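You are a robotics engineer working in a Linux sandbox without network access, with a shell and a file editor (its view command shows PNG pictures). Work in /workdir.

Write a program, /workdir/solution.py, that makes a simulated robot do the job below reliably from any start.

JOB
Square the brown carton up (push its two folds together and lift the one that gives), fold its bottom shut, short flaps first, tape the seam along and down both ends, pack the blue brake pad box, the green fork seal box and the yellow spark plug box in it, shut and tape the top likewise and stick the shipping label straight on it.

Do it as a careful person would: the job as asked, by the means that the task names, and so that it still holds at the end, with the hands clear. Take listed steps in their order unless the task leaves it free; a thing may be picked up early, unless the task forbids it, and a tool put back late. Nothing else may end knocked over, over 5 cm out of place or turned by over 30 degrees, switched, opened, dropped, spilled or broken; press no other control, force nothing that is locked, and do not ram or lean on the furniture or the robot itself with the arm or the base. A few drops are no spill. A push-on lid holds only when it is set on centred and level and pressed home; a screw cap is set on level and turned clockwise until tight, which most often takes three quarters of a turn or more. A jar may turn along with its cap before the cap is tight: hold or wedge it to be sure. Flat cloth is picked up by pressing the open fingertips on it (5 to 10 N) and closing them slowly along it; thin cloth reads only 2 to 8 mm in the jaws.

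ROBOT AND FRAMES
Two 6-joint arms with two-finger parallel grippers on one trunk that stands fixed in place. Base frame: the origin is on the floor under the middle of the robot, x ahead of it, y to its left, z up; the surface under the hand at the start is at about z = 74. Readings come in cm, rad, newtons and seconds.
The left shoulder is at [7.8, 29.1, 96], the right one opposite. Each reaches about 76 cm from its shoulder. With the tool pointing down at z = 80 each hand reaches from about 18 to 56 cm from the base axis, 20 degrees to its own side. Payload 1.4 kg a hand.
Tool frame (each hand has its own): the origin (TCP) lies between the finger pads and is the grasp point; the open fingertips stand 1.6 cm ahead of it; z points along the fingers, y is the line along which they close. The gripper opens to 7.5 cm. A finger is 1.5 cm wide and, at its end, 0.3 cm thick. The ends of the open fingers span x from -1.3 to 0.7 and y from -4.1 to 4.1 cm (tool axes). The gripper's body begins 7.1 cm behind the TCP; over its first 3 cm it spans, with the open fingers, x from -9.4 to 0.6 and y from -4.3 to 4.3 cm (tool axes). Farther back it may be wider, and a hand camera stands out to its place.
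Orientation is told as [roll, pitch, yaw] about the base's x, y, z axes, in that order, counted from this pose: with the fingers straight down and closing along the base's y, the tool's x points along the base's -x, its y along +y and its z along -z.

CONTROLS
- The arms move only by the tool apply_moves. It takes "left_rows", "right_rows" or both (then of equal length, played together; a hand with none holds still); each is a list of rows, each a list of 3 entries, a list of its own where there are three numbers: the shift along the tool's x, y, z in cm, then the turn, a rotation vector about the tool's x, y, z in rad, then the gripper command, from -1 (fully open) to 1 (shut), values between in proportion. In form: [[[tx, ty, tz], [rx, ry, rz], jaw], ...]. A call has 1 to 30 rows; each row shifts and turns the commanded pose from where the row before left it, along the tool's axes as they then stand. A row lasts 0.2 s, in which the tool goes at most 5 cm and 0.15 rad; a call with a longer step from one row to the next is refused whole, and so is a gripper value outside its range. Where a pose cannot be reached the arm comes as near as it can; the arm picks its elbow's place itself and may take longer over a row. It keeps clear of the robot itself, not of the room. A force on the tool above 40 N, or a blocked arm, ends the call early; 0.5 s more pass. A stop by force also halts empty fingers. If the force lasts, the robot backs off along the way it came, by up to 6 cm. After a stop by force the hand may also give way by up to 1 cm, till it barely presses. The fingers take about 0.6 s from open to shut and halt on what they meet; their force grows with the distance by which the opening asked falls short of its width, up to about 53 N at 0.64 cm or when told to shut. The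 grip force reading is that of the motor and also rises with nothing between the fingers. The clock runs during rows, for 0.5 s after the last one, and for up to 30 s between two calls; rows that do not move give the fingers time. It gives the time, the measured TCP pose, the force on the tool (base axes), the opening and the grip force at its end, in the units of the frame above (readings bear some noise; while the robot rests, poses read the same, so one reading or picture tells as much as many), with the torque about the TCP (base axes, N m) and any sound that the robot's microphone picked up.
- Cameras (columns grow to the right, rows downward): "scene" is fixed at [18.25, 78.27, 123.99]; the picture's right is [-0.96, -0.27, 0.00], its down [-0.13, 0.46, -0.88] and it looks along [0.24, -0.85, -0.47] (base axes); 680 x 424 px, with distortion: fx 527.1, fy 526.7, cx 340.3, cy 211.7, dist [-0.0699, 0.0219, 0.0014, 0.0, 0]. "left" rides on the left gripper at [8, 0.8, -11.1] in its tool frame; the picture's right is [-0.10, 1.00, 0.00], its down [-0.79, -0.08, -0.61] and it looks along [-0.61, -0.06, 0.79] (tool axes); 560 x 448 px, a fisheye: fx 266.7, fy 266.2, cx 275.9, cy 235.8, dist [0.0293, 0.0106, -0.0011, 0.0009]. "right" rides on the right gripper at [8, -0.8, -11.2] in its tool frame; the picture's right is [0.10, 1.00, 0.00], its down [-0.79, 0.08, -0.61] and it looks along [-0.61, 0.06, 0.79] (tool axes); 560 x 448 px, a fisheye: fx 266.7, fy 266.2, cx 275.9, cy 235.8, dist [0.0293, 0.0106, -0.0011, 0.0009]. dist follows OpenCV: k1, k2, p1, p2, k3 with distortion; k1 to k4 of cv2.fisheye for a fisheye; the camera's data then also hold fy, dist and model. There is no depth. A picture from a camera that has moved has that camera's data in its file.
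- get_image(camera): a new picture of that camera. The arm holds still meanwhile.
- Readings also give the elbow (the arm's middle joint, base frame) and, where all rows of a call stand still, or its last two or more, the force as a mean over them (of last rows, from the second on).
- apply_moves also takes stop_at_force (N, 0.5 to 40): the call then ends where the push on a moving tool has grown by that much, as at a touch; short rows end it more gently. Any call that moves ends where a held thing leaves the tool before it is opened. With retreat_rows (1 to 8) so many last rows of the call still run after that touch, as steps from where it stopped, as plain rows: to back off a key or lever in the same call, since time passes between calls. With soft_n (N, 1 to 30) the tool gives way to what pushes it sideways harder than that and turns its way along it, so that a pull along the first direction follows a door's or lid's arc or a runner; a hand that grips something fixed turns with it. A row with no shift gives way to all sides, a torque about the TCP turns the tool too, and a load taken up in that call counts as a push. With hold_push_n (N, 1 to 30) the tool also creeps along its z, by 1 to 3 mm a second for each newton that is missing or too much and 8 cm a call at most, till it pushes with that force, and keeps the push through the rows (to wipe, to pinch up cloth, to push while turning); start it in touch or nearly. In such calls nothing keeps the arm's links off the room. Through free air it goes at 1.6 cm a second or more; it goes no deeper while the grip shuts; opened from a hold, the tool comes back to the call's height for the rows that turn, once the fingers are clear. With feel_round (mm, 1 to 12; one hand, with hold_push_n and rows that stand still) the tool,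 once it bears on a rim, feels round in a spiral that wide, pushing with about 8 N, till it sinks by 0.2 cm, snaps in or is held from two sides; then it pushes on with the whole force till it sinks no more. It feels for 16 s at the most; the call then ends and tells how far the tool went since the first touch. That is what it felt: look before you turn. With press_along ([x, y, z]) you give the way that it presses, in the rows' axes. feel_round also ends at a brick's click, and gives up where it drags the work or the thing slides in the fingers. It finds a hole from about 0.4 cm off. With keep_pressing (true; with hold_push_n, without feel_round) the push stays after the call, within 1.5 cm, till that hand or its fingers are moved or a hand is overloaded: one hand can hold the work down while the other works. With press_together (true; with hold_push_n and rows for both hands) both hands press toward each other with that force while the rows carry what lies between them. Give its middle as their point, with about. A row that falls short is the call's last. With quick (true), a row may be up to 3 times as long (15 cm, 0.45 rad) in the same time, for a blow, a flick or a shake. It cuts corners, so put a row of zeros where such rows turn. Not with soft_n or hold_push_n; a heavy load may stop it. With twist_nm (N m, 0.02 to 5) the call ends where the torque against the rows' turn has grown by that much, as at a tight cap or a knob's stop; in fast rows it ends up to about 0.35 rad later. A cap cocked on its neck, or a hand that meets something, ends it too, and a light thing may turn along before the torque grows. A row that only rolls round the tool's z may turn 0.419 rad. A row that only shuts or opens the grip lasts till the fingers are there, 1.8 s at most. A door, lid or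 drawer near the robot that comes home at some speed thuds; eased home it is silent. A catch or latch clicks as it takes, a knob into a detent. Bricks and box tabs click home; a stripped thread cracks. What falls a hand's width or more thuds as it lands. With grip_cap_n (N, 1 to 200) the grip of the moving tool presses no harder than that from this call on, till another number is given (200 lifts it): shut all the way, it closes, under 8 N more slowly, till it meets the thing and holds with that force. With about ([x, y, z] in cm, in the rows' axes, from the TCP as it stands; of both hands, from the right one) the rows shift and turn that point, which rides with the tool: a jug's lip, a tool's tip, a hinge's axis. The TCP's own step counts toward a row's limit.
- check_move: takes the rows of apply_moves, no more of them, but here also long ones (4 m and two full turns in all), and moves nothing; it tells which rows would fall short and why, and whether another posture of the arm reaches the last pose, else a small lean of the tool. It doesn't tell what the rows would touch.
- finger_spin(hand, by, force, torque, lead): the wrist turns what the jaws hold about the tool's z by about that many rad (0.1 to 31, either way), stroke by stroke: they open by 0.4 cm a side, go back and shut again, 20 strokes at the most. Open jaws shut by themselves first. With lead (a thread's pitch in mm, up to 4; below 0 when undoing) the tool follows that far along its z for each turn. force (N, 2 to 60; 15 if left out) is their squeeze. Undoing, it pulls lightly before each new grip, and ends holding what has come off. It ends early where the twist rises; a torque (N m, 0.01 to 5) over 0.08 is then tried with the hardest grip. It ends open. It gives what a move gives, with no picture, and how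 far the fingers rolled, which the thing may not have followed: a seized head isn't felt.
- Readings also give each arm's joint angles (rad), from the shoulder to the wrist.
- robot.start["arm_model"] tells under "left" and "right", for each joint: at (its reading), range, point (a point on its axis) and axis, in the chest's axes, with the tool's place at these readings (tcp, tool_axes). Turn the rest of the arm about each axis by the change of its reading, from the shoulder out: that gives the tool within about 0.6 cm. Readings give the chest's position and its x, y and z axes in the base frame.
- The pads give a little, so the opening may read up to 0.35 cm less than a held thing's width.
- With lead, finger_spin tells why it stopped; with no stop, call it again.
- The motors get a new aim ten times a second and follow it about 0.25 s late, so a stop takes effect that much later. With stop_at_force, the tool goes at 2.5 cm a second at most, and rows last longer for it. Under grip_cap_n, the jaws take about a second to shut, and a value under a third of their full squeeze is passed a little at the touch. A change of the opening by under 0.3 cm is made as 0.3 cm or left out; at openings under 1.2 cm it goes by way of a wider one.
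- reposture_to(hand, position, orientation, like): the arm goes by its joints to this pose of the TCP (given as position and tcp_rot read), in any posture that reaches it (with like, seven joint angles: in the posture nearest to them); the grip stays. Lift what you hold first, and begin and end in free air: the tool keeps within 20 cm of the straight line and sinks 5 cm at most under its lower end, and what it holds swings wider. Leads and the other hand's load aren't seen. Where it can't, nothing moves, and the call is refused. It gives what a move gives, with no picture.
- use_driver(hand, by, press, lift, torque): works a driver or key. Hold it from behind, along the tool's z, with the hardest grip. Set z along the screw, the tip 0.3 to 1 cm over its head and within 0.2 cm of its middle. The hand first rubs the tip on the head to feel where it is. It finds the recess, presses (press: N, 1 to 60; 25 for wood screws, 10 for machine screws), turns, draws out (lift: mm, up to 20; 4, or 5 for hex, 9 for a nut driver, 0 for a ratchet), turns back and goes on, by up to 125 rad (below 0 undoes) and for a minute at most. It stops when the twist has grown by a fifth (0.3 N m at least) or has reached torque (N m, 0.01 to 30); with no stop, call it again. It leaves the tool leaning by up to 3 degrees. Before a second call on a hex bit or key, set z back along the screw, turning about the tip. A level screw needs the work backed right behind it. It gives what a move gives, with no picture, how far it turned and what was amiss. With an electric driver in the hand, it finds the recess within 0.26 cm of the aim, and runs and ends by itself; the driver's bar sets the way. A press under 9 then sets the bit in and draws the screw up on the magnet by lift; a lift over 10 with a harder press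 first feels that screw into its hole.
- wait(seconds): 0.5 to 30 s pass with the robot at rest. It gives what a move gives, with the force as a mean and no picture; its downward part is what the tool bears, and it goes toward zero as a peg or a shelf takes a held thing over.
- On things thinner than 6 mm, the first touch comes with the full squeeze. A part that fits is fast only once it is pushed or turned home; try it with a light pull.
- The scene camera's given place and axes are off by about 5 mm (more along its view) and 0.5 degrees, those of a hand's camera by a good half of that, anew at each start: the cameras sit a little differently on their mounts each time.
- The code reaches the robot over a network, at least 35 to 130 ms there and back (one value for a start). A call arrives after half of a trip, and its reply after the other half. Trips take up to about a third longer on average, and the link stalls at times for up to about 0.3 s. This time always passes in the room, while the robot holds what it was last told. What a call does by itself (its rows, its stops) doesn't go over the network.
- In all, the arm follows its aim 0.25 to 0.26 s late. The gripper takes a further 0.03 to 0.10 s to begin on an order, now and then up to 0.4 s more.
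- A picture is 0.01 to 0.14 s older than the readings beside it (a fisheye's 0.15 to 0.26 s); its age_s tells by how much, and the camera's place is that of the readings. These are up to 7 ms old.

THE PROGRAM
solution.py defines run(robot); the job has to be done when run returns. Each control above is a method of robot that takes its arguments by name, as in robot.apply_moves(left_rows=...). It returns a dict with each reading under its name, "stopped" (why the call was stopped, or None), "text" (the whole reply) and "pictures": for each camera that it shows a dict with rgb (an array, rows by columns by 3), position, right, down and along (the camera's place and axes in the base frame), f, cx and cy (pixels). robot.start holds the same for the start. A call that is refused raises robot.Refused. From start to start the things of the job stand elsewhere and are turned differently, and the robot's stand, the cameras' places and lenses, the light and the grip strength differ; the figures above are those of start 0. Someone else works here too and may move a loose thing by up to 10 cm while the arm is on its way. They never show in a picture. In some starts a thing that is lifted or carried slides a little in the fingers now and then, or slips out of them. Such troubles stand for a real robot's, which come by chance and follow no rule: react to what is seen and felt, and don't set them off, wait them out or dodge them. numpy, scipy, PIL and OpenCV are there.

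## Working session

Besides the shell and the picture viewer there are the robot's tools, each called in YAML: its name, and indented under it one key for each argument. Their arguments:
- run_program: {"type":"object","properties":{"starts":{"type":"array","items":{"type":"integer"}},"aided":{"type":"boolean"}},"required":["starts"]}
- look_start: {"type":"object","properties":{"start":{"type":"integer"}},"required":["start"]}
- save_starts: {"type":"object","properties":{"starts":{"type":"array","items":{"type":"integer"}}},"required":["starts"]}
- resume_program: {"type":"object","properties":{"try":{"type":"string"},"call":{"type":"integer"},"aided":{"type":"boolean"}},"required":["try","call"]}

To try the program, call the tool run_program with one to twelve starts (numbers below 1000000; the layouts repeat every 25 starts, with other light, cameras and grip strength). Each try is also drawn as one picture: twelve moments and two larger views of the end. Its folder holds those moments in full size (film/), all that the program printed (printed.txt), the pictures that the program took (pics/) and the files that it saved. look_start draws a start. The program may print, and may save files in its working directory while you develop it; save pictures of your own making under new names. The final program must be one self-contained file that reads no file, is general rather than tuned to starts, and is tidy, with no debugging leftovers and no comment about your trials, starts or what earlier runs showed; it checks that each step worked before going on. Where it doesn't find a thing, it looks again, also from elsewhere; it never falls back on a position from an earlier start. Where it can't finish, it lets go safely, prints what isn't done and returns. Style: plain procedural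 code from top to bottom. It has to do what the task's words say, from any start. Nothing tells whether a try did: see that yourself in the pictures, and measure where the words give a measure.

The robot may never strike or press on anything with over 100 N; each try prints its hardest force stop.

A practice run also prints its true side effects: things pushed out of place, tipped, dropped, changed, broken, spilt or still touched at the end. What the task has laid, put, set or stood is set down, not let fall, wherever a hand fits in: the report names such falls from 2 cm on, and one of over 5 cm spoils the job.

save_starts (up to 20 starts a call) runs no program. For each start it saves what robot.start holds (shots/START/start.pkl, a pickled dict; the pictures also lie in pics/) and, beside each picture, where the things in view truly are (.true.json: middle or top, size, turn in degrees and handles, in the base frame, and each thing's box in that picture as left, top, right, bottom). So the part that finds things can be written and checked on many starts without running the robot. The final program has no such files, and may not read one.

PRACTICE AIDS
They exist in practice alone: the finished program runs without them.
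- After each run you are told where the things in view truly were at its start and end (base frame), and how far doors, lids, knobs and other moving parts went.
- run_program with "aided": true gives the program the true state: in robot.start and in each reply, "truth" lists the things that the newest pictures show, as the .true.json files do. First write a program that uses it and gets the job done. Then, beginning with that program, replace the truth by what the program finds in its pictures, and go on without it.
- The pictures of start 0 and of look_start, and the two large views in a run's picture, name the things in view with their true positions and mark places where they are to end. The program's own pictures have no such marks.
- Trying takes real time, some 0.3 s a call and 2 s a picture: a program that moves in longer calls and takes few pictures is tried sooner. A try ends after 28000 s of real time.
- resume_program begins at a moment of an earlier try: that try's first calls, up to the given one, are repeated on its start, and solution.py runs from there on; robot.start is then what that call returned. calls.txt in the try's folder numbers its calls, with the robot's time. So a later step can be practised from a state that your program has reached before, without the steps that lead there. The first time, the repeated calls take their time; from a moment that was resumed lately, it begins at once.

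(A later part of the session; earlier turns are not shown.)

```bash
cd /workdir && wc -l src/*.py && cat src/g_tape.py
```

```text
  130 src/a_geom.py
  319 src/b_arm.py
  212 src/c_plan.py
  266 src/c_see.py
   92 src/d_cal.py
  171 src/d_find.py
  191 src/e_carton.py
  184 src/f_flaps.py
  239 src/g_tape.py
   24 src/h_pack.py
   17 src/y_run.py
   90 src/z_dev.py
 1935 total


# ---------------------------------------------------------------- the tape gun

# The gun is carried about in a grip from behind the handle, but taping needs the reverse grip.
HANDLE = vec(-19.5, 3.2, 0)
WORK_GRIP = (HANDLE, tool(180, -20))
ROLLER, GUN_HIGH = 1.15, TABLE + 2.9
END, DOWN_END = LONG / 2 + BOARD + ROLLER, 6.2
BEAR, NONE = 17.0, (0, 0, 0)


def gripping(gun, grip, up=0.0):
    return within(gun, *grip[0]) + up * EZ, gun[1] @ grip[1]


def in_tool(grip, points):
    return (points - grip[0]) @ grip[1]


def note_gun(x):
    S.spot["gun"], S.room["gun"] = x, carried(upright(*x, GUN_HIGH), GUN)


def seek_gun(x, y):
    """Look for the gun round a place, from elsewhere if need be."""
    S.room.pop("gun", None)
    for turned, reach in ((0, 15), (30, 20), (-20, 24)):
        zone = corners(block((x - reach, x + reach), (y - 0.8 * reach, y + 0.8 * reach), (GUN_HIGH, GUN_HIGH)))
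        found = find_gun([watch("right", zone, reach, 12 + reach, turned)], around(x, y, reach + 18))
        if found is not None:
            return note_gun(found)
    raise Trouble("the tape gun was not found")


def locate_gun():
    seek_gun(*within(upright(*S.spot["gun"], 0), -14, 5, 0)[:2])


def hold_gun(grip):
    S.grip = grip
    carry("right", "gun", in_tool(grip, filled([corners(b) for b in GUN], 2.0)), (4.5, in_tool(grip, vec(-13, 4.5, 0))))
    S.push["right"] = (S.push["right"][0], in_tool(grip, np.zeros(3)))


def take_gun(grip):
    approach("right", gripping(upright(*S.spot["gun"], GUN_HIGH), grip, 6), OPEN)
    cam = look("right")
    x, share = refine([cam], [hued(cam, RED, 17)], GUN_RED, S.spot["gun"], GUN_HIGH)
    log("gun again", x - S.spot["gun"], share)
    if share < 0.35:
        raise Trouble("the tape gun has moved")
    gun = upright(*x, GUN_HIGH)
    move(v=1, right=gripping(gun, grip))
    settle("right")
    if not shut("right", 200, 1.5, 2.8):
        raise Trouble("the tape gun's handle is not between the fingers")
    del S.room["gun"]
    hold_gun(grip)
    move(v=1, right=gripping(gun, grip, 3)); th('gun', ['right'])


def check_grip():
    """See by its red hub how far the gun has slid in the fingers."""
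    cam, (p, R) = look("right"), pose("right")
    Q = R @ S.grip[1].T
    build = lambda x: (carried((p - Q @ (S.grip[0] + (x[0], 0, x[1])), Q), GUN_RED[1:]), [cam])
    x, shares = fit(build, (0, 0), np.zeros(2), (1, 1), [hued(cam, RED, 17)], (40, 25, 12, 6, 4, 4), 0.4)
    log("grip", x, shares)
    if shares[0] > 0.3:
        hold_gun((S.grip[0] + (x[0], 0, x[1]), S.grip[1]))
    if opening("right") < 1.5 or shares[0] <= 0.3 or np.any(np.abs(S.grip[0] - HANDLE) > (2.5, 1, 0.9)):
        raise Trouble("the tape gun has slipped in the fingers")


def put_gun(x):
    gun, grip = upright(*x, GUN_HIGH), S.grip
    travel("right", gripping(gun, grip, 3))
    settle("right")
    S.push["right"] = (np.zeros(3), S.load["right"][1])
    move(v=0.5, right=gripping(gun, grip), push=dict(right=-5 * EZ)); th('put', ['right'])
    carry("right", None)
    S.push["right"] = (np.zeros(3), TIP)
    stay("right", n=5, gap=dict(right=OPEN))
    move(v=2, right=gripping(gun, grip, 6))
    note_gun(x)


def move_gun(x):
    """Take the gun from behind and set it down at x, y and heading."""
    if not S.thing["right"]:
        locate_gun()
        grip, blocks = lambda p: (HANDLE - max(p[1], 0) * EX, tool(0, p[0])), surroundings("gun")
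        ways = list(itertools.product((upright(*S.spot["gun"], GUN_HIGH), upright(*x, GUN_HIGH)), (6, 0)))
        take_gun(grip(decide("take the gun", lambda p: (ease("right", gripping(gun, grip(p), up), blocks, OPEN) for gun, up in ways), (20, 0), (12, 1))))
    put_gun(x)
    locate_gun()
    if norm(S.spot["gun"][:2] - x[:2]) > 3 or abs(wrap(S.spot["gun"][2] - x[2])) > 8:
        raise Trouble("the tape gun does not lie where it was put")


def gun_rest(flat):
    """A place for the gun out of the carton's way, where it can be taken in either grip."""
    base, blocks = lying(*flat, 2), surroundings("gun", "carton", "table")
    busy = [(within(base, 0, -18, 0), base[1], vec(14, 8, 9))] + [(*upright(*S.spot[k], TABLE), vec(17, 13, 9)) for k in ("work", "turning")]
    points = filled([corners(b) for b in GUN], 3.0)

    def spot(x):
        return vec(*within(upright(*x, 0), *-HANDLE)[:2], x[2])

    def judge(x):
        gun = upright(*spot(x), GUN_HIGH)
        feet = gun[0] + corners(*GUN[:2]) @ gun[1].T
        yield min(feet[:, 0].min() - (flat[0] - 15), feet[:, 1].min() - (flat[1] - 63)) / 2
        yield clearance(gun[0] + points @ gun[1].T, busy + blocks).min() / 4
        for grip, up in itertools.product(((HANDLE, tool(0, 30)), WORK_GRIP), (0, 6)):
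            yield ease("right", gripping(gun, grip, up), blocks, OPEN)

    return spot(decide("set the gun down", judge, (flat[0] - 11, flat[1] - 50, 30), (5, 5, 15)))


# ---------------------------------------------------------------- taping

def taping(along, high, lean):
    """The tool's pose with the roller's axis this far along the seam and this high over the carton's top."""
    u, v = -EZ * cos(lean) - EY * sin(lean), EZ * sin(lean) - EY * cos(lean)
    return world(gripping((along * EY + (TOP + high) * EZ, np.column_stack([u, v, np.cross(u, v)])), S.grip))


def roll(*legs):
    """Take the roller through legs (along, high, lean, force, rows). Where it presses, the left hand, if it is on the carton,
    bears down hard meanwhile. Gives the number of times that the tape was heard to pay out."""
    path, forces = [S.aim["right"]], [S.push["right"][0]]
    for along, high, lean, force, n in legs:
        path += line(path[-1], taping(along, high, lean), n)
        forces += list(np.linspace(forces[-1], way(*force), n + 1)[1:])
    S.heard, light = [], S.push["left"][0]
    if np.any(light) and np.any(forces):
        hard = np.vstack([np.linspace(light, -BEAR * EZ, 5)[1:], np.tile(-BEAR * EZ, (len(path) - 1, 1)), np.linspace(-BEAR * EZ, light, 5)[1:]])
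        play(dict(left=[S.aim["left"]], right=path[:1] * 3 + path + path[-1:] * 4),
             dict(left=hard, right=np.array(forces[:1] * 3 + forces + forces[-1:] * 4)), lenient=1)
    else:
        play(dict(right=path[1:]), dict(right=np.array(forces[1:])), lenient=1)
    G = world((np.zeros(3), np.eye(3)))[1]
    log('roll', legs[-1][:3], G.T @ miss("right"), np.round(G.T @ S.last['right_contact_force']), G.T @ miss("left"), truth().get('brown carton', {}).get('centre'), trail('left'))
    if "snap" in S.heard:
        raise Trouble("the tape parted too soon")
    return S.heard.count("rip")


def tape_end(side, lean, start, stop):
    """Roll the tape onto an end wall between two depths."""
    for force in (6.5, 8):
        roll((side * (END + 0.8), -start, lean, NONE, 4))
        settle("right")
        push, along = (0, -side * force, 0), side * END
        if roll((along, -start, lean, NONE, 2), (along, -start, lean, push, 3), (along, -stop, lean, push, 9), (along, -stop, lean, push, 1),
                (along + side * 0.6, -stop, lean, NONE, 3)):
            return
    raise Trouble("the tape does not take on an end of the carton")


def press_shut():
    """Press both long flaps down with the left hand astride the seam."""
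    pose_at = lambda x, high: world(at(vec(0, 5, TOP + high), tool(-90, x[0]), TIP))
    blocks = surroundings("carton") + carton_with({FAR: 90, NEAR: 90})
    x = decide("press the flaps shut", lambda x: (ease("left", pose_at(x, high), blocks, OPEN, touching=True) for high in (0, 7)), (25,), (8,))
    approach("left", pose_at(x, 7), OPEN)
    confirm()
    move(v=1, left=pose_at(x, 3.8))
    force = bearable("left", pose_at(x, 0), -14 * EZ)
    move(v=0.4, left=pose_at(x, 1.5), gap=dict(left=6), push=dict(left=0.8 * force), lenient=2); th('p2', ['left'])
    move(v=0.4, left=pose_at(x, 0), gap=dict(left=4.5), push=dict(left=force), lenient=2); th('p3', ['left']); log('force', force)


def lift_left():
    stay("left", push=dict(left=np.zeros(3)))
    move(v=1, left=shifted(S.aim["left"], 4 * EZ - S.aim["left"][1][:, 2]))
    travel("left", PARK["left"])


def steady(lean):
    """Bear on the top beyond the seam with the left hand, leaving the left end free for the gun."""
    pose_at = lambda x, high=0: fingertips(world((vec(x[3], x[4], TOP + high), np.eye(3)))[0], EZ, leaning(x))
    guns = [figure("right", taping(*a, lean)) for a in ((END + 1, -DOWN_END), (END + 1, ROLLER + 0.6), (END, -1), (9, ROLLER))]
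    blocks = surroundings()

    def judge(x):
        yield (7.2 - x[3]) / 1.5
        yield (10.5 - x[4]) / 2
        for gun in guns:
            yield ease("left", pose_at(x), blocks, 0, gun, True)
            yield ease("left", leading("left", pose_at(x), -BEAR * EZ), ROBOT, 0, [part[gun[2] != 1] for part in gun[:2]])
        yield ease("left", pose_at(x, 4), blocks, 0, mate("left"), True)

    x = decide("steady the carton", judge, (*outward("left", S.place[0], 55, spins=(0,))[0], 5.3, 7), (20, 20, 60, 1, 3))
    approach("left", pose_at(x, 4), 0)
    confirm(2.5)
    move(v=0.5, left=pose_at(x), push=dict(left=bearable("left", pose_at(x), -8 * EZ)), lenient=2); th('steady')


def tape(lean=45):
    """Run the gun's roller up the right end, along the seam and down the left end, and pull away to part the tape."""
    if S.thing["right"]:
        put_gun(S.spot["rest"])
    to_work((FAR, NEAR))
    locate_gun()
    take_gun(WORK_GRIP)
    travel("right", taping(-END - 4, -DOWN_END, 0))
    press_shut()
    check_grip()
    tape_end(-1, 0, DOWN_END, 1.2); th('end', ['left'])
    if miss("left")[2] > 1.3:
        raise Trouble("the long flaps do not shut")
    roll((-END - 0.6, ROLLER + 0.7, 0, NONE, 6), (-10.2, ROLLER + 0.7, 0, NONE, 5))
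    settle("right")
    down = (0, 0, -6)
    if roll((-10.2, ROLLER, 0, down, 4), (-2.5, ROLLER, 0, down, 13)) < 2:
        raise Trouble("the tape does not take on the seam")
    note_flaps({FAR: 90, NEAR: 90})
    lift_left()
    roll((4, ROLLER, 25, down, 13)); th('top')
    checkpoint('top')
    steady(lean)
    check_grip()
    if not roll((10.2, ROLLER, lean, down, 13), (10.2, ROLLER + 0.7, lean, NONE, 3)):
        raise Trouble("the tape does not take on the seam")
    roll((END + 0.8, ROLLER + 0.7, lean, NONE, 6))
    tape_end(1, lean, 1.2, DOWN_END); th('end')
    lift_left()
    S.heard = []
    move(v=1, right=taping(END + 10, 1 - DOWN_END, lean)); th('cut')
    if "snap" not in S.heard:
        raise Trouble("the tape was not heard to part")
    put_gun(S.spot["rest"])
    survey((FAR, NEAR))
    if min(S.shape[2][FAR], S.shape[2][NEAR]) < 80:
        raise Trouble("the tape does not hold the flaps shut")
    note_flaps({FAR: 90, NEAR: 90})
```

```bash
cd /workdir && cat src/a_geom.py src/b_arm.py
```

```text
import functools
import itertools
import math
import re

import cv2
import numpy as np
from scipy.spatial.distance import cdist
from scipy.spatial.transform import Rotation

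HANDS = ("left", "right")
EX, EY, EZ = np.eye(3)
DOWN = np.diag([-1.0, 1.0, -1.0])
rad, deg, norm = math.radians, math.degrees, np.linalg.norm


class Trouble(Exception):
    """A step cannot be done."""


# ---------------------------------------------------------------- geometry
# Lengths are in cm, angles in degrees (joints: radians). A pose is (point, axes);
# a block is (middle, axes, half sizes).

def vec(*a):
    return np.array(a, float)


def unit(v):
    return np.asarray(v, float) / norm(v, axis=-1, keepdims=True)


def sin(degrees):
    return math.sin(rad(degrees))


def cos(degrees):
    return math.cos(rad(degrees))


def turn(w):
    """Rotation by a rotation vector in degrees."""
    return cv2.Rodrigues(np.radians(np.asarray(w, float)))[0]


def rot(axis, degrees):
    return turn(unit(axis) * degrees)


def turn_of(R):
    return np.degrees(Rotation.from_matrix(R).as_rotvec())


def heading(v):
    return deg(math.atan2(v[1], v[0]))


def wrap(angle, period=360.0):
    return (angle + period / 2) % period - period / 2


def tool(yaw=0.0, pitch=0.0, roll=0.0, side=0.0):
    """Tool axes: fingers down, raised by pitch toward the heading yaw, leant to the left by side, rolled."""
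    return rot(EZ, yaw) @ rot(EY, -pitch) @ rot(EX, side) @ rot(EZ, roll) @ DOWN


def at(place, R, point):
    """The pose that puts a point, given in the tool's axes, at a place."""
    return np.asarray(place, float) - R @ np.asarray(point, float), R


def between(a, b, t):
    return a[0] + (b[0] - a[0]) * t, a[1] @ turn(turn_of(a[1].T @ b[1]) * t)


def line(a, b, n):
    return [between(a, b, i / n) for i in range(1, n + 1)]


def steps(a, b, cm, degrees):
    return max(1, math.ceil(max(norm(b[0] - a[0]) / cm, norm(turn_of(a[1].T @ b[1])) / degrees)))


def depth(origin, dirs, blocks):
    """Distance along each ray to the nearest block (inf where there is none)."""
    best = np.full(len(dirs), np.inf)
    for c, A, s in blocks:
        o, d = (origin - c) @ A, dirs @ A + 1e-12
        t0, t1 = (-s - o) / d, (s - o) / d
        near, far = np.minimum(t0, t1).max(1), np.maximum(t0, t1).min(1)
        best = np.where((near < far) & (near > 0), np.minimum(best, near), best)
    return best


def clearance(points, blocks):
    """Distance from each point to the nearest block (below 0: inside)."""
    c, A, s = (np.array(part) for part in zip(*blocks))
    d = np.abs((points - c[:, None]) @ A) - s[:, None]
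    return (np.sqrt((np.maximum(d, 0) ** 2).sum(2)) + np.minimum(d.max(2), 0)).min(0)


def within(frame, *point):
    return frame[0] + frame[1] @ vec(*point)


def upright(x, y, yaw, z):
    return vec(x, y, z), rot(EZ, yaw)


def carried(frame, blocks):
    return [(within(frame, *c), frame[1] @ A, s) for c, A, s in blocks]


def corners(*blocks):
    return np.vstack([c + (np.array(list(itertools.product((-1, 1), repeat=3))) * s) @ A.T for c, A, s in blocks])


def swung(goal, hinge, axis, angle):
    Q = rot(axis, angle)
    return hinge + Q @ (goal[0] - hinge), Q @ goal[1]


def shifted(goal, by):
    return goal[0] + by, goal[1]


def block(x, y, z):
    """The upright block between these bounds."""
    bounds = np.array([x, y, z], float)
    return bounds.mean(1), np.eye(3), (bounds[:, 1] - bounds[:, 0]) / 2


# ---------------------------------------------------------------- the arms

LIMITS = np.array([[-2.583, 3.019], [-1.536, 2.059], [0.035, 3.054], [-1.536, 1.536], [0.035, 3.107], [-2.059, 2.059]])
UPPER, FORE, CRANK = 26.4, math.hypot(24.5, 6.0), math.atan2(6.0, 24.5)
STIFFNESS = vec(80, 80, 80, 10, 10, 10)                     # of the motors, N m per rad
FLEX = np.radians([0.05, 0.045, 0.08, 0.32, 0.6, 0.5])      # behind the motors, rad per N m
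BACKLASH = np.radians([0.16, 0.08, 0.04, 0.03, 0.08, 0.09])
SAG = np.radians([0, -0.1, -0.2, 0, 0, 0])
TIP = vec(-0.2, 0, 1.6)
OPEN = 7.5


class S:
    """What the program keeps between its steps."""
    robot = last = None
    cal = {}    # per camera: errors of the arm's base (6), its joints (6) and the camera's mount (6)
    cmd = {}    # pose last commanded, as the motors count it
    aim = {}    # true pose last wanted
    lag = {}    # side of each joint's friction band, -1 to 1
    trim = {}   # joint offsets that make up for what is left of the sag
    push = {}   # force that the hand is to exert, and where (tool axes)
    load = {}   # weight that the hand carries, and where (tool axes)
    gap = {}    # opening last asked for
    held = {}   # points of what the hand carries (tool axes)
    thing = {}  # name of what the hand carries
    room = {}   # blocks of each thing to keep clear of
    white = {}  # tint of the bench in each camera
    eye = {}    # a picture by each hand's camera, for planning where to look from
    spot = {}   # x, y and heading of each loose thing where it was last seen or set down
    heard = []  # sounds since the list was last emptied
    grip = None             # where and how the gun is held, in its own axes
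    place = shape = None    # the carton's pose; its corner angle and the angles of its lower and upper flaps


def side_of(hand):
    return 1 if hand == "left" else -1


def fk(hand, q):
    """Tool pose as the motors count it, and the six joints' points and axes."""
    s = side_of(hand)
    p, R, points, axes = vec(6, 30 * s, 96), np.eye(3), [], []
    for axis, angle, link in zip((-s * EZ, EY, EY, EY, s * EX, s * EZ), np.degrees(q) - (0, 0, 90, 90, 90, 0),
                                 ((2, 0, 0), (0, 0, UPPER), (24.5, 0, 6), (0, 0, -7.4), (0, 0, 0), (-4.4, 0, -16.63))):
        points.append(p)
        axes.append(R @ axis)
        R = R @ turn(axis * angle)
        p = p + R @ link
    return p, R @ DOWN, np.array(points), np.array(axes)


def ik(hand, p, R):
    """Joint angles for a pose as the motors count it, and their margin to the limits (below 0: out of reach)."""
    s = side_of(hand)
    w = p - R @ vec(4.4, 0, 16.63) - vec(6, 30 * s, 96)
    yaw = math.atan2(w[1], w[0])
    M = rot(EZ, -deg(yaw)) @ R @ DOWN
    pitch, side, roll = math.atan2(M[0, 2], M[2, 2]), -math.asin(np.clip(M[1, 2], -1, 1)), math.atan2(M[1, 0], M[1, 1])
    r, h = math.hypot(w[0], w[1]) - 2 + 7.4 * math.sin(pitch), w[2] + 7.4 * math.cos(pitch)
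    d = math.hypot(r, h)
    bend = math.acos(np.clip((d * d - UPPER**2 - FORE**2) / (2 * UPPER * FORE), -1, 1))
    lift = math.atan2(r, h) - math.atan2(FORE * math.sin(bend), UPPER + FORE * math.cos(bend))
    q = vec(-s * yaw, lift, bend + CRANK, pitch - lift - bend - CRANK + math.pi, math.pi / 2 + s * side, s * roll)
    return q, min(np.min(q - LIMITS[:, 0]), np.min(LIMITS[:, 1] - q), (UPPER + FORE - d) / 10, (math.hypot(w[0], w[1]) - 3) / 15)


def torques(hand, q, force, point):
    """Joint torques (N m) of a force at a point of the tool."""
    p, R, points, axes = fk(hand, q)
    return (np.cross(p + R @ point - points, force) * axes).sum(1) / 100


def weight(hand, q):
    """Joint torques (N m) of the arm's own weight."""
    p, R, points, axes = fk(hand, q)
    masses = [(1.47, points[1:3].mean(0), 2), (0.98, points[2:4].mean(0), 3), (0.47, points[3], 3),
              (0.4, points[4], 4), (0.8, p + R @ vec(-3, 0, -9), 6)]
    return sum((np.cross(c - points, -0.0981 * m * EZ) * axes).sum(1) * (np.arange(6) < n) for m, c, n in masses)


def friction(q):
    """How far each joint trails its aim; it grows with the weight that the joint bears."""
    fore, hand = math.sin(q[1] + q[2] - CRANK), math.sin(q[1] + q[2] + q[3] - math.pi)
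    return np.radians([0.38, 0.3 + 0.11 * abs(6.2 * math.sin(q[1]) + 5.2 * fore - 1.1 * hand), 0.8, 0.6 + 0.5 * abs(hand), 0.75, 0.65])


def effort(hand, q, push=None):
    """Joint torques that the hand's push and its load call for."""
    force, point = S.push[hand] if push is None else push
    return torques(hand, q, force, point) + torques(hand, q, S.load[hand][0] * EZ, S.load[hand][1])


def bent(hand, q):
    """Motor angles plus the give of the parts behind the motors."""
    return q + FLEX * (weight(hand, q) - effort(hand, q)) - BACKLASH * S.lag[hand]


def calibrated(hand, q, cal):
    """True tool pose for joint angles q."""
    p, R = fk(hand, q + np.radians(cal[6:12]))[:2]
    base, tilt = vec(6, 30 * side_of(hand), 96), turn(cal[3:6])
    return base + cal[:3] + tilt @ (p - base), tilt @ R


def solve(hand, goal):
    """Joint angles for a true tool pose, and their margin to the limits."""
    cal = S.cal[hand]
    base, tilt = vec(6, 30 * side_of(hand), 96), turn(cal[3:6])
    q, margin = ik(hand, base + tilt.T @ (goal[0] - cal[:3] - base), tilt.T @ goal[1])
    q = q - np.radians(cal[6:12])
    return q, min(margin, np.min(q - LIMITS[:, 0]), np.min(LIMITS[:, 1] - q))


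def reading(hand, reply=None):
    reply = reply or S.last
    return np.array(reply[hand + "_position"], float), Rotation.from_euler("xyz", reply[hand + "_tcp_rot"]).as_matrix() @ DOWN


def joints(hand):
    return bent(hand, ik(hand, *reading(hand))[0])


def pose(hand):
    return calibrated(hand, joints(hand), S.cal[hand])


def where(hand, point=TIP):
    p, R = pose(hand)
    return p + R @ point


def opening(hand):
    return S.last[hand + "_finger_gap"]


def hand_parts(goal, gap):
    """The hand as convex sets of points: two fingers, the body, the wrist and the camera."""
    def cuts(*rows):
        return np.array([(x, y, z) for z, xs, ys in rows for x in xs for y in ys], float)
    g, w = gap / 2, 5.9 - 0.15 * gap
    finger = cuts((1.6, (-1.0, 0.6), (g, g + 0.3)), (-1, (-2.6, 0.7), (g, g + 0.75)), (-6.6, (-8.0, 0.7), (g, g + 2.6)))
    parts = [finger, finger * (1, -1, 1), cuts((-7.1, (-9.4, 0.6), (-w, w)), (-10.1, (-9.4, 0.6), (-w, w))),
             cuts((-10, (-7.4, -1.4), (-3, 3)), (-19.5, (-7.4, -1.4), (-3, 3))),
             cuts((-9.8, (7.3, 10.5), (-2.3, 2.3)), (-13.5, (-1.4, 10.5), (-2.3, 2.3)))]
    return [goal[0] + part @ goal[1].T for part in parts]


def skeleton(hand, q):
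    """The arm as a line through its shoulder, elbow, crank and two wrist joints to the wrist's motor."""
    points, axes = fk(hand, q)[2:]
    crank = points[2] + rot(axes[2], deg(CRANK) - 90) @ (points[3] - points[2]) * 6 / FORE
    return np.array([*points[1:3], crank, *points[3:5], points[4] + 7 * side_of(hand) * axes[4] + 0.2 * (points[3] - points[4])])


def arm_parts(hand):
    """The arm's links as convex sets of points."""
    points = skeleton(hand, joints(hand) + np.radians(S.cal[hand][6:12])) + S.cal[hand][:3]
    ball = 4.6 * np.vstack([np.eye(3), -np.eye(3), unit(np.array(np.meshgrid(*[(-1, 1)] * 3)).reshape(3, -1).T)])
    return [np.vstack([a + ball, b + ball]) for a, b in zip(points, points[1:])]


# ---------------------------------------------------------------- moving

def resync(hand):
    """Take the measured pose as the commanded one, as the robot does when it is blocked."""
    S.lag[hand], S.trim[hand], S.push[hand] = np.zeros(6), np.zeros(6), (np.zeros(3), TIP)
    S.cmd[hand], S.aim[hand] = reading(hand), pose(hand)


def regain(hand):
    """Make the commanded pose known again after the arm has fallen short of it."""
    try:
        place, R = reading(hand)
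        S.last = S.robot.reposture_to(hand=hand, position=S.last[hand + "_position"], orientation=S.last[hand + "_tcp_rot"])
        resync(hand)
        S.cmd[hand] = place, R
    except S.robot.Refused:
        resync(hand)


def carry(hand, name, points=np.zeros((0, 3)), load=(0.0, TIP)):
    S.thing[hand], S.held[hand], S.load[hand] = name, points, load


def begin(robot):
    S.robot, S.last = robot, robot.start
    S.cal["scene"] = np.zeros(18)
    for hand in HANDS:
        S.cal[hand] = np.r_[0, 0, 0, 0, -1.0, np.zeros(13)]
        S.gap[hand] = min(OPEN, opening(hand))
        carry(hand, None)
        resync(hand)


def commands(hand, path, push):
    """Commanded poses for a path of true ones: each joint is aimed past its friction, sag and load."""
    before, (f0, point) = solve(hand, S.aim[hand])[0], S.push[hand]
    forces = push if np.ndim(push) == 2 else np.linspace(f0, f0 if push is None else push, len(path) + 1)[1:]
    solved = [solve(hand, goal) for goal in path]
    if min(margin for _, margin in solved) < 0.005:
        log("REACH", hand, *min(((q, m, g[0]) for (q, m), g in zip(solved, path)), key=lambda s: s[1]))
        raise Trouble(f"a place is out of the {hand} hand's reach")
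    out = []
    for (q, _), force in zip(solved, forces):
        S.push[hand] = (force, point)
        S.lag[hand] = np.clip(S.lag[hand] + (q - before) / rad(0.25), -1, 1)
        S.trim[hand] = S.trim[hand] * np.exp(-np.abs(q - before) / rad(8))
        before = q
        c = 2 * q - bent(hand, q) + S.lag[hand] * friction(q) + SAG + S.trim[hand] + effort(hand, q) / STIFFNESS
        c = np.clip(c, LIMITS[:, 0] + 0.01, LIMITS[:, 1] - 0.01)
        c[2] = max(c[2], CRANK + 0.12)
        out.append(fk(hand, c)[:2])
    S.aim[hand] = path[-1]
    return out


def leading(hand, goal, force):
    """The pose to aim for so that the soft arm stands at goal and its fingertips exert a force."""
    q = solve(hand, goal)[0]
    return calibrated(hand, q + torques(hand, q, force, TIP) * (1 / STIFFNESS + FLEX), S.cal[hand])


def bearable(hand, goal, force):
    """The force, cut down so that the arm does not count as blocked for trailing its aim at the end of a call."""
    return force * min(1, 7.5 / norm(leading(hand, goal, force)[0] - goal[0]))


def play(paths, push=None, gap=None, lenient=0, **options):
    """Run a path of true poses for one hand or both, going over to the given pushes and openings.
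    If lenient, it goes on that many times after a stop that has left the hands on their way, pushing a little less."""
    push, gap = push or {}, gap or {}
    n = max(len(path) for path in paths.values())
    aims = {h: (path + [path[-1]] * n)[:n] for h, path in paths.items()}
    gaps = {h: np.linspace(S.gap[h], gap.get(h, S.gap[h]), n + 1)[1:] for h in paths}
    track = {h: [(S.cmd[h], S.aim[h], 0)] for h in paths}
    cmds = {h: commands(h, aims[h], push.get(h)) for h in paths}
    S.gap.update(gap)
    rows = {h: [] for h in paths}
    for i in range(n):
        k = max(steps(S.cmd[h], cmds[h][i], 4.85, 8.3) for h in paths)
        for h in paths:
            for q, Q in line(S.cmd[h], cmds[h][i], k):
                p, R = S.cmd[h]
                t, w = (R.T @ (q - p)).round(2), np.radians(turn_of(R.T @ Q)).round(3)
                t, w = t * (norm(t) > 0.045), w * (norm(w) > 0.0025)
                rows[h].append([t.tolist(), w.tolist(), float(1 - 2 * gaps[h][i] / OPEN)])
                S.cmd[h] = (p + R @ t, R @ turn(np.degrees(w)))
                track[h].append((S.cmd[h], aims[h][i], i))
    for k in range(0, len(rows[h]), 30):
        S.last = S.robot.apply_moves(**{h + "_rows": r[k:k + 30] for h, r in rows.items()}, **options)
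        log_reply()
        S.heard += re.findall(r"rip|snap|thud", "".join(re.findall(r"heard.*", S.last["text"])))
        if "out of reach" in S.last["text"]:
            for h in paths:
                regain(h)
            raise Trouble("an arm fell short of its way")
        if S.last["stopped"]:
            found = re.search(r"row (\d+)", S.last["stopped"])
            end, wanted = min(k + (int(found.group(1)) if found else 30), len(rows[h])), dict(S.push)
            for h in paths:
                if "measured one" in S.last["stopped"]:
                    resync(h)
                else:
                    S.cmd[h], S.aim[h], _ = min(track[h][k:end + 1], key=lambda t: norm(t[0][0] - reading(h)[0]))
            ahead = {h: aims[h][track[h][end][2]:] for h in paths}
            if not lenient or max(norm(pose(h)[0] - ahead[h][0][0]) for h in paths) > 2.5:
                raise Trouble("a move was " + S.last["stopped"])
            S.push.update({h: (0.85 * wanted[h][0], wanted[h][1]) for h in paths})
            return play({h: ahead[h] + ahead[h][-1:] for h in paths}, lenient=lenient - 1, **options)


def move(v=4.0, n=1, push=None, gap=None, lenient=0, **goals):
    """Go in a straight line, at v cm a row and in at least n rows."""
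    n = max(n, *(steps(S.aim[h], goal, v, min(6.5, 2 + 2 * v)) for h, goal in goals.items()))
    play({h: line(S.aim[h], goal, n) for h, goal in goals.items()}, push, gap, lenient)


def swing(gap=None, **goals):
    """Go through free air by the joints."""
    ends = {h: (solve(h, S.aim[h])[0], solve(h, goal)[0]) for h, goal in goals.items()}
    n = max(int(np.abs(b - a).max() / 0.085) + 2 for a, b in ends.values())
    play({h: [calibrated(h, a + (b - a) * i / n, S.cal[h]) for i in range(1, n)] + [goals[h]] * 2
          for h, (a, b) in ends.items()}, gap=gap)


def stay(*hands, n=3, push=None, gap=None, **options):
    play({h: [S.aim[h]] * n for h in hands}, push, gap, **options)


def settle(*hands, tol=0.15, rounds=3):
    """Trim away what the hands have fallen short of their aims."""
    for _ in range(rounds):
        todo = [h for h in hands if norm(pose(h)[0] - S.aim[h][0]) > tol or norm(turn_of(pose(h)[1].T @ S.aim[h][1])) > 6 * tol]
        if not todo:
            return
        for h in todo:
            short = solve(h, S.aim[h])[0] - joints(h)
            off = np.abs(short) > np.radians([0.12, 0.12, 0.15, 0.25, 0.25, 0.5])
            S.trim[h] = np.where(off & (S.lag[h] * np.sign(short) > 0.9), S.trim[h] + 0.8 * short, S.trim[h])
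            S.lag[h] = np.where(off, np.sign(short), S.lag[h])
        stay(*todo, n=2)


def rest(seconds):
    S.last = S.robot.wait(seconds=seconds)


def miss(hand):
    """How far the point that pushes is from where it should be."""
    return where(hand, S.push[hand][1]) - within(S.aim[hand], *S.push[hand][1])


def shut(hand, force, thinnest, thickest):
    """Close the fingers; is something of this thickness between them?"""
    stay(hand, n=7, gap={hand: 0}, grip_cap_n=force)
    stay(hand)
    return thinnest <= opening(hand) <= thickest
```

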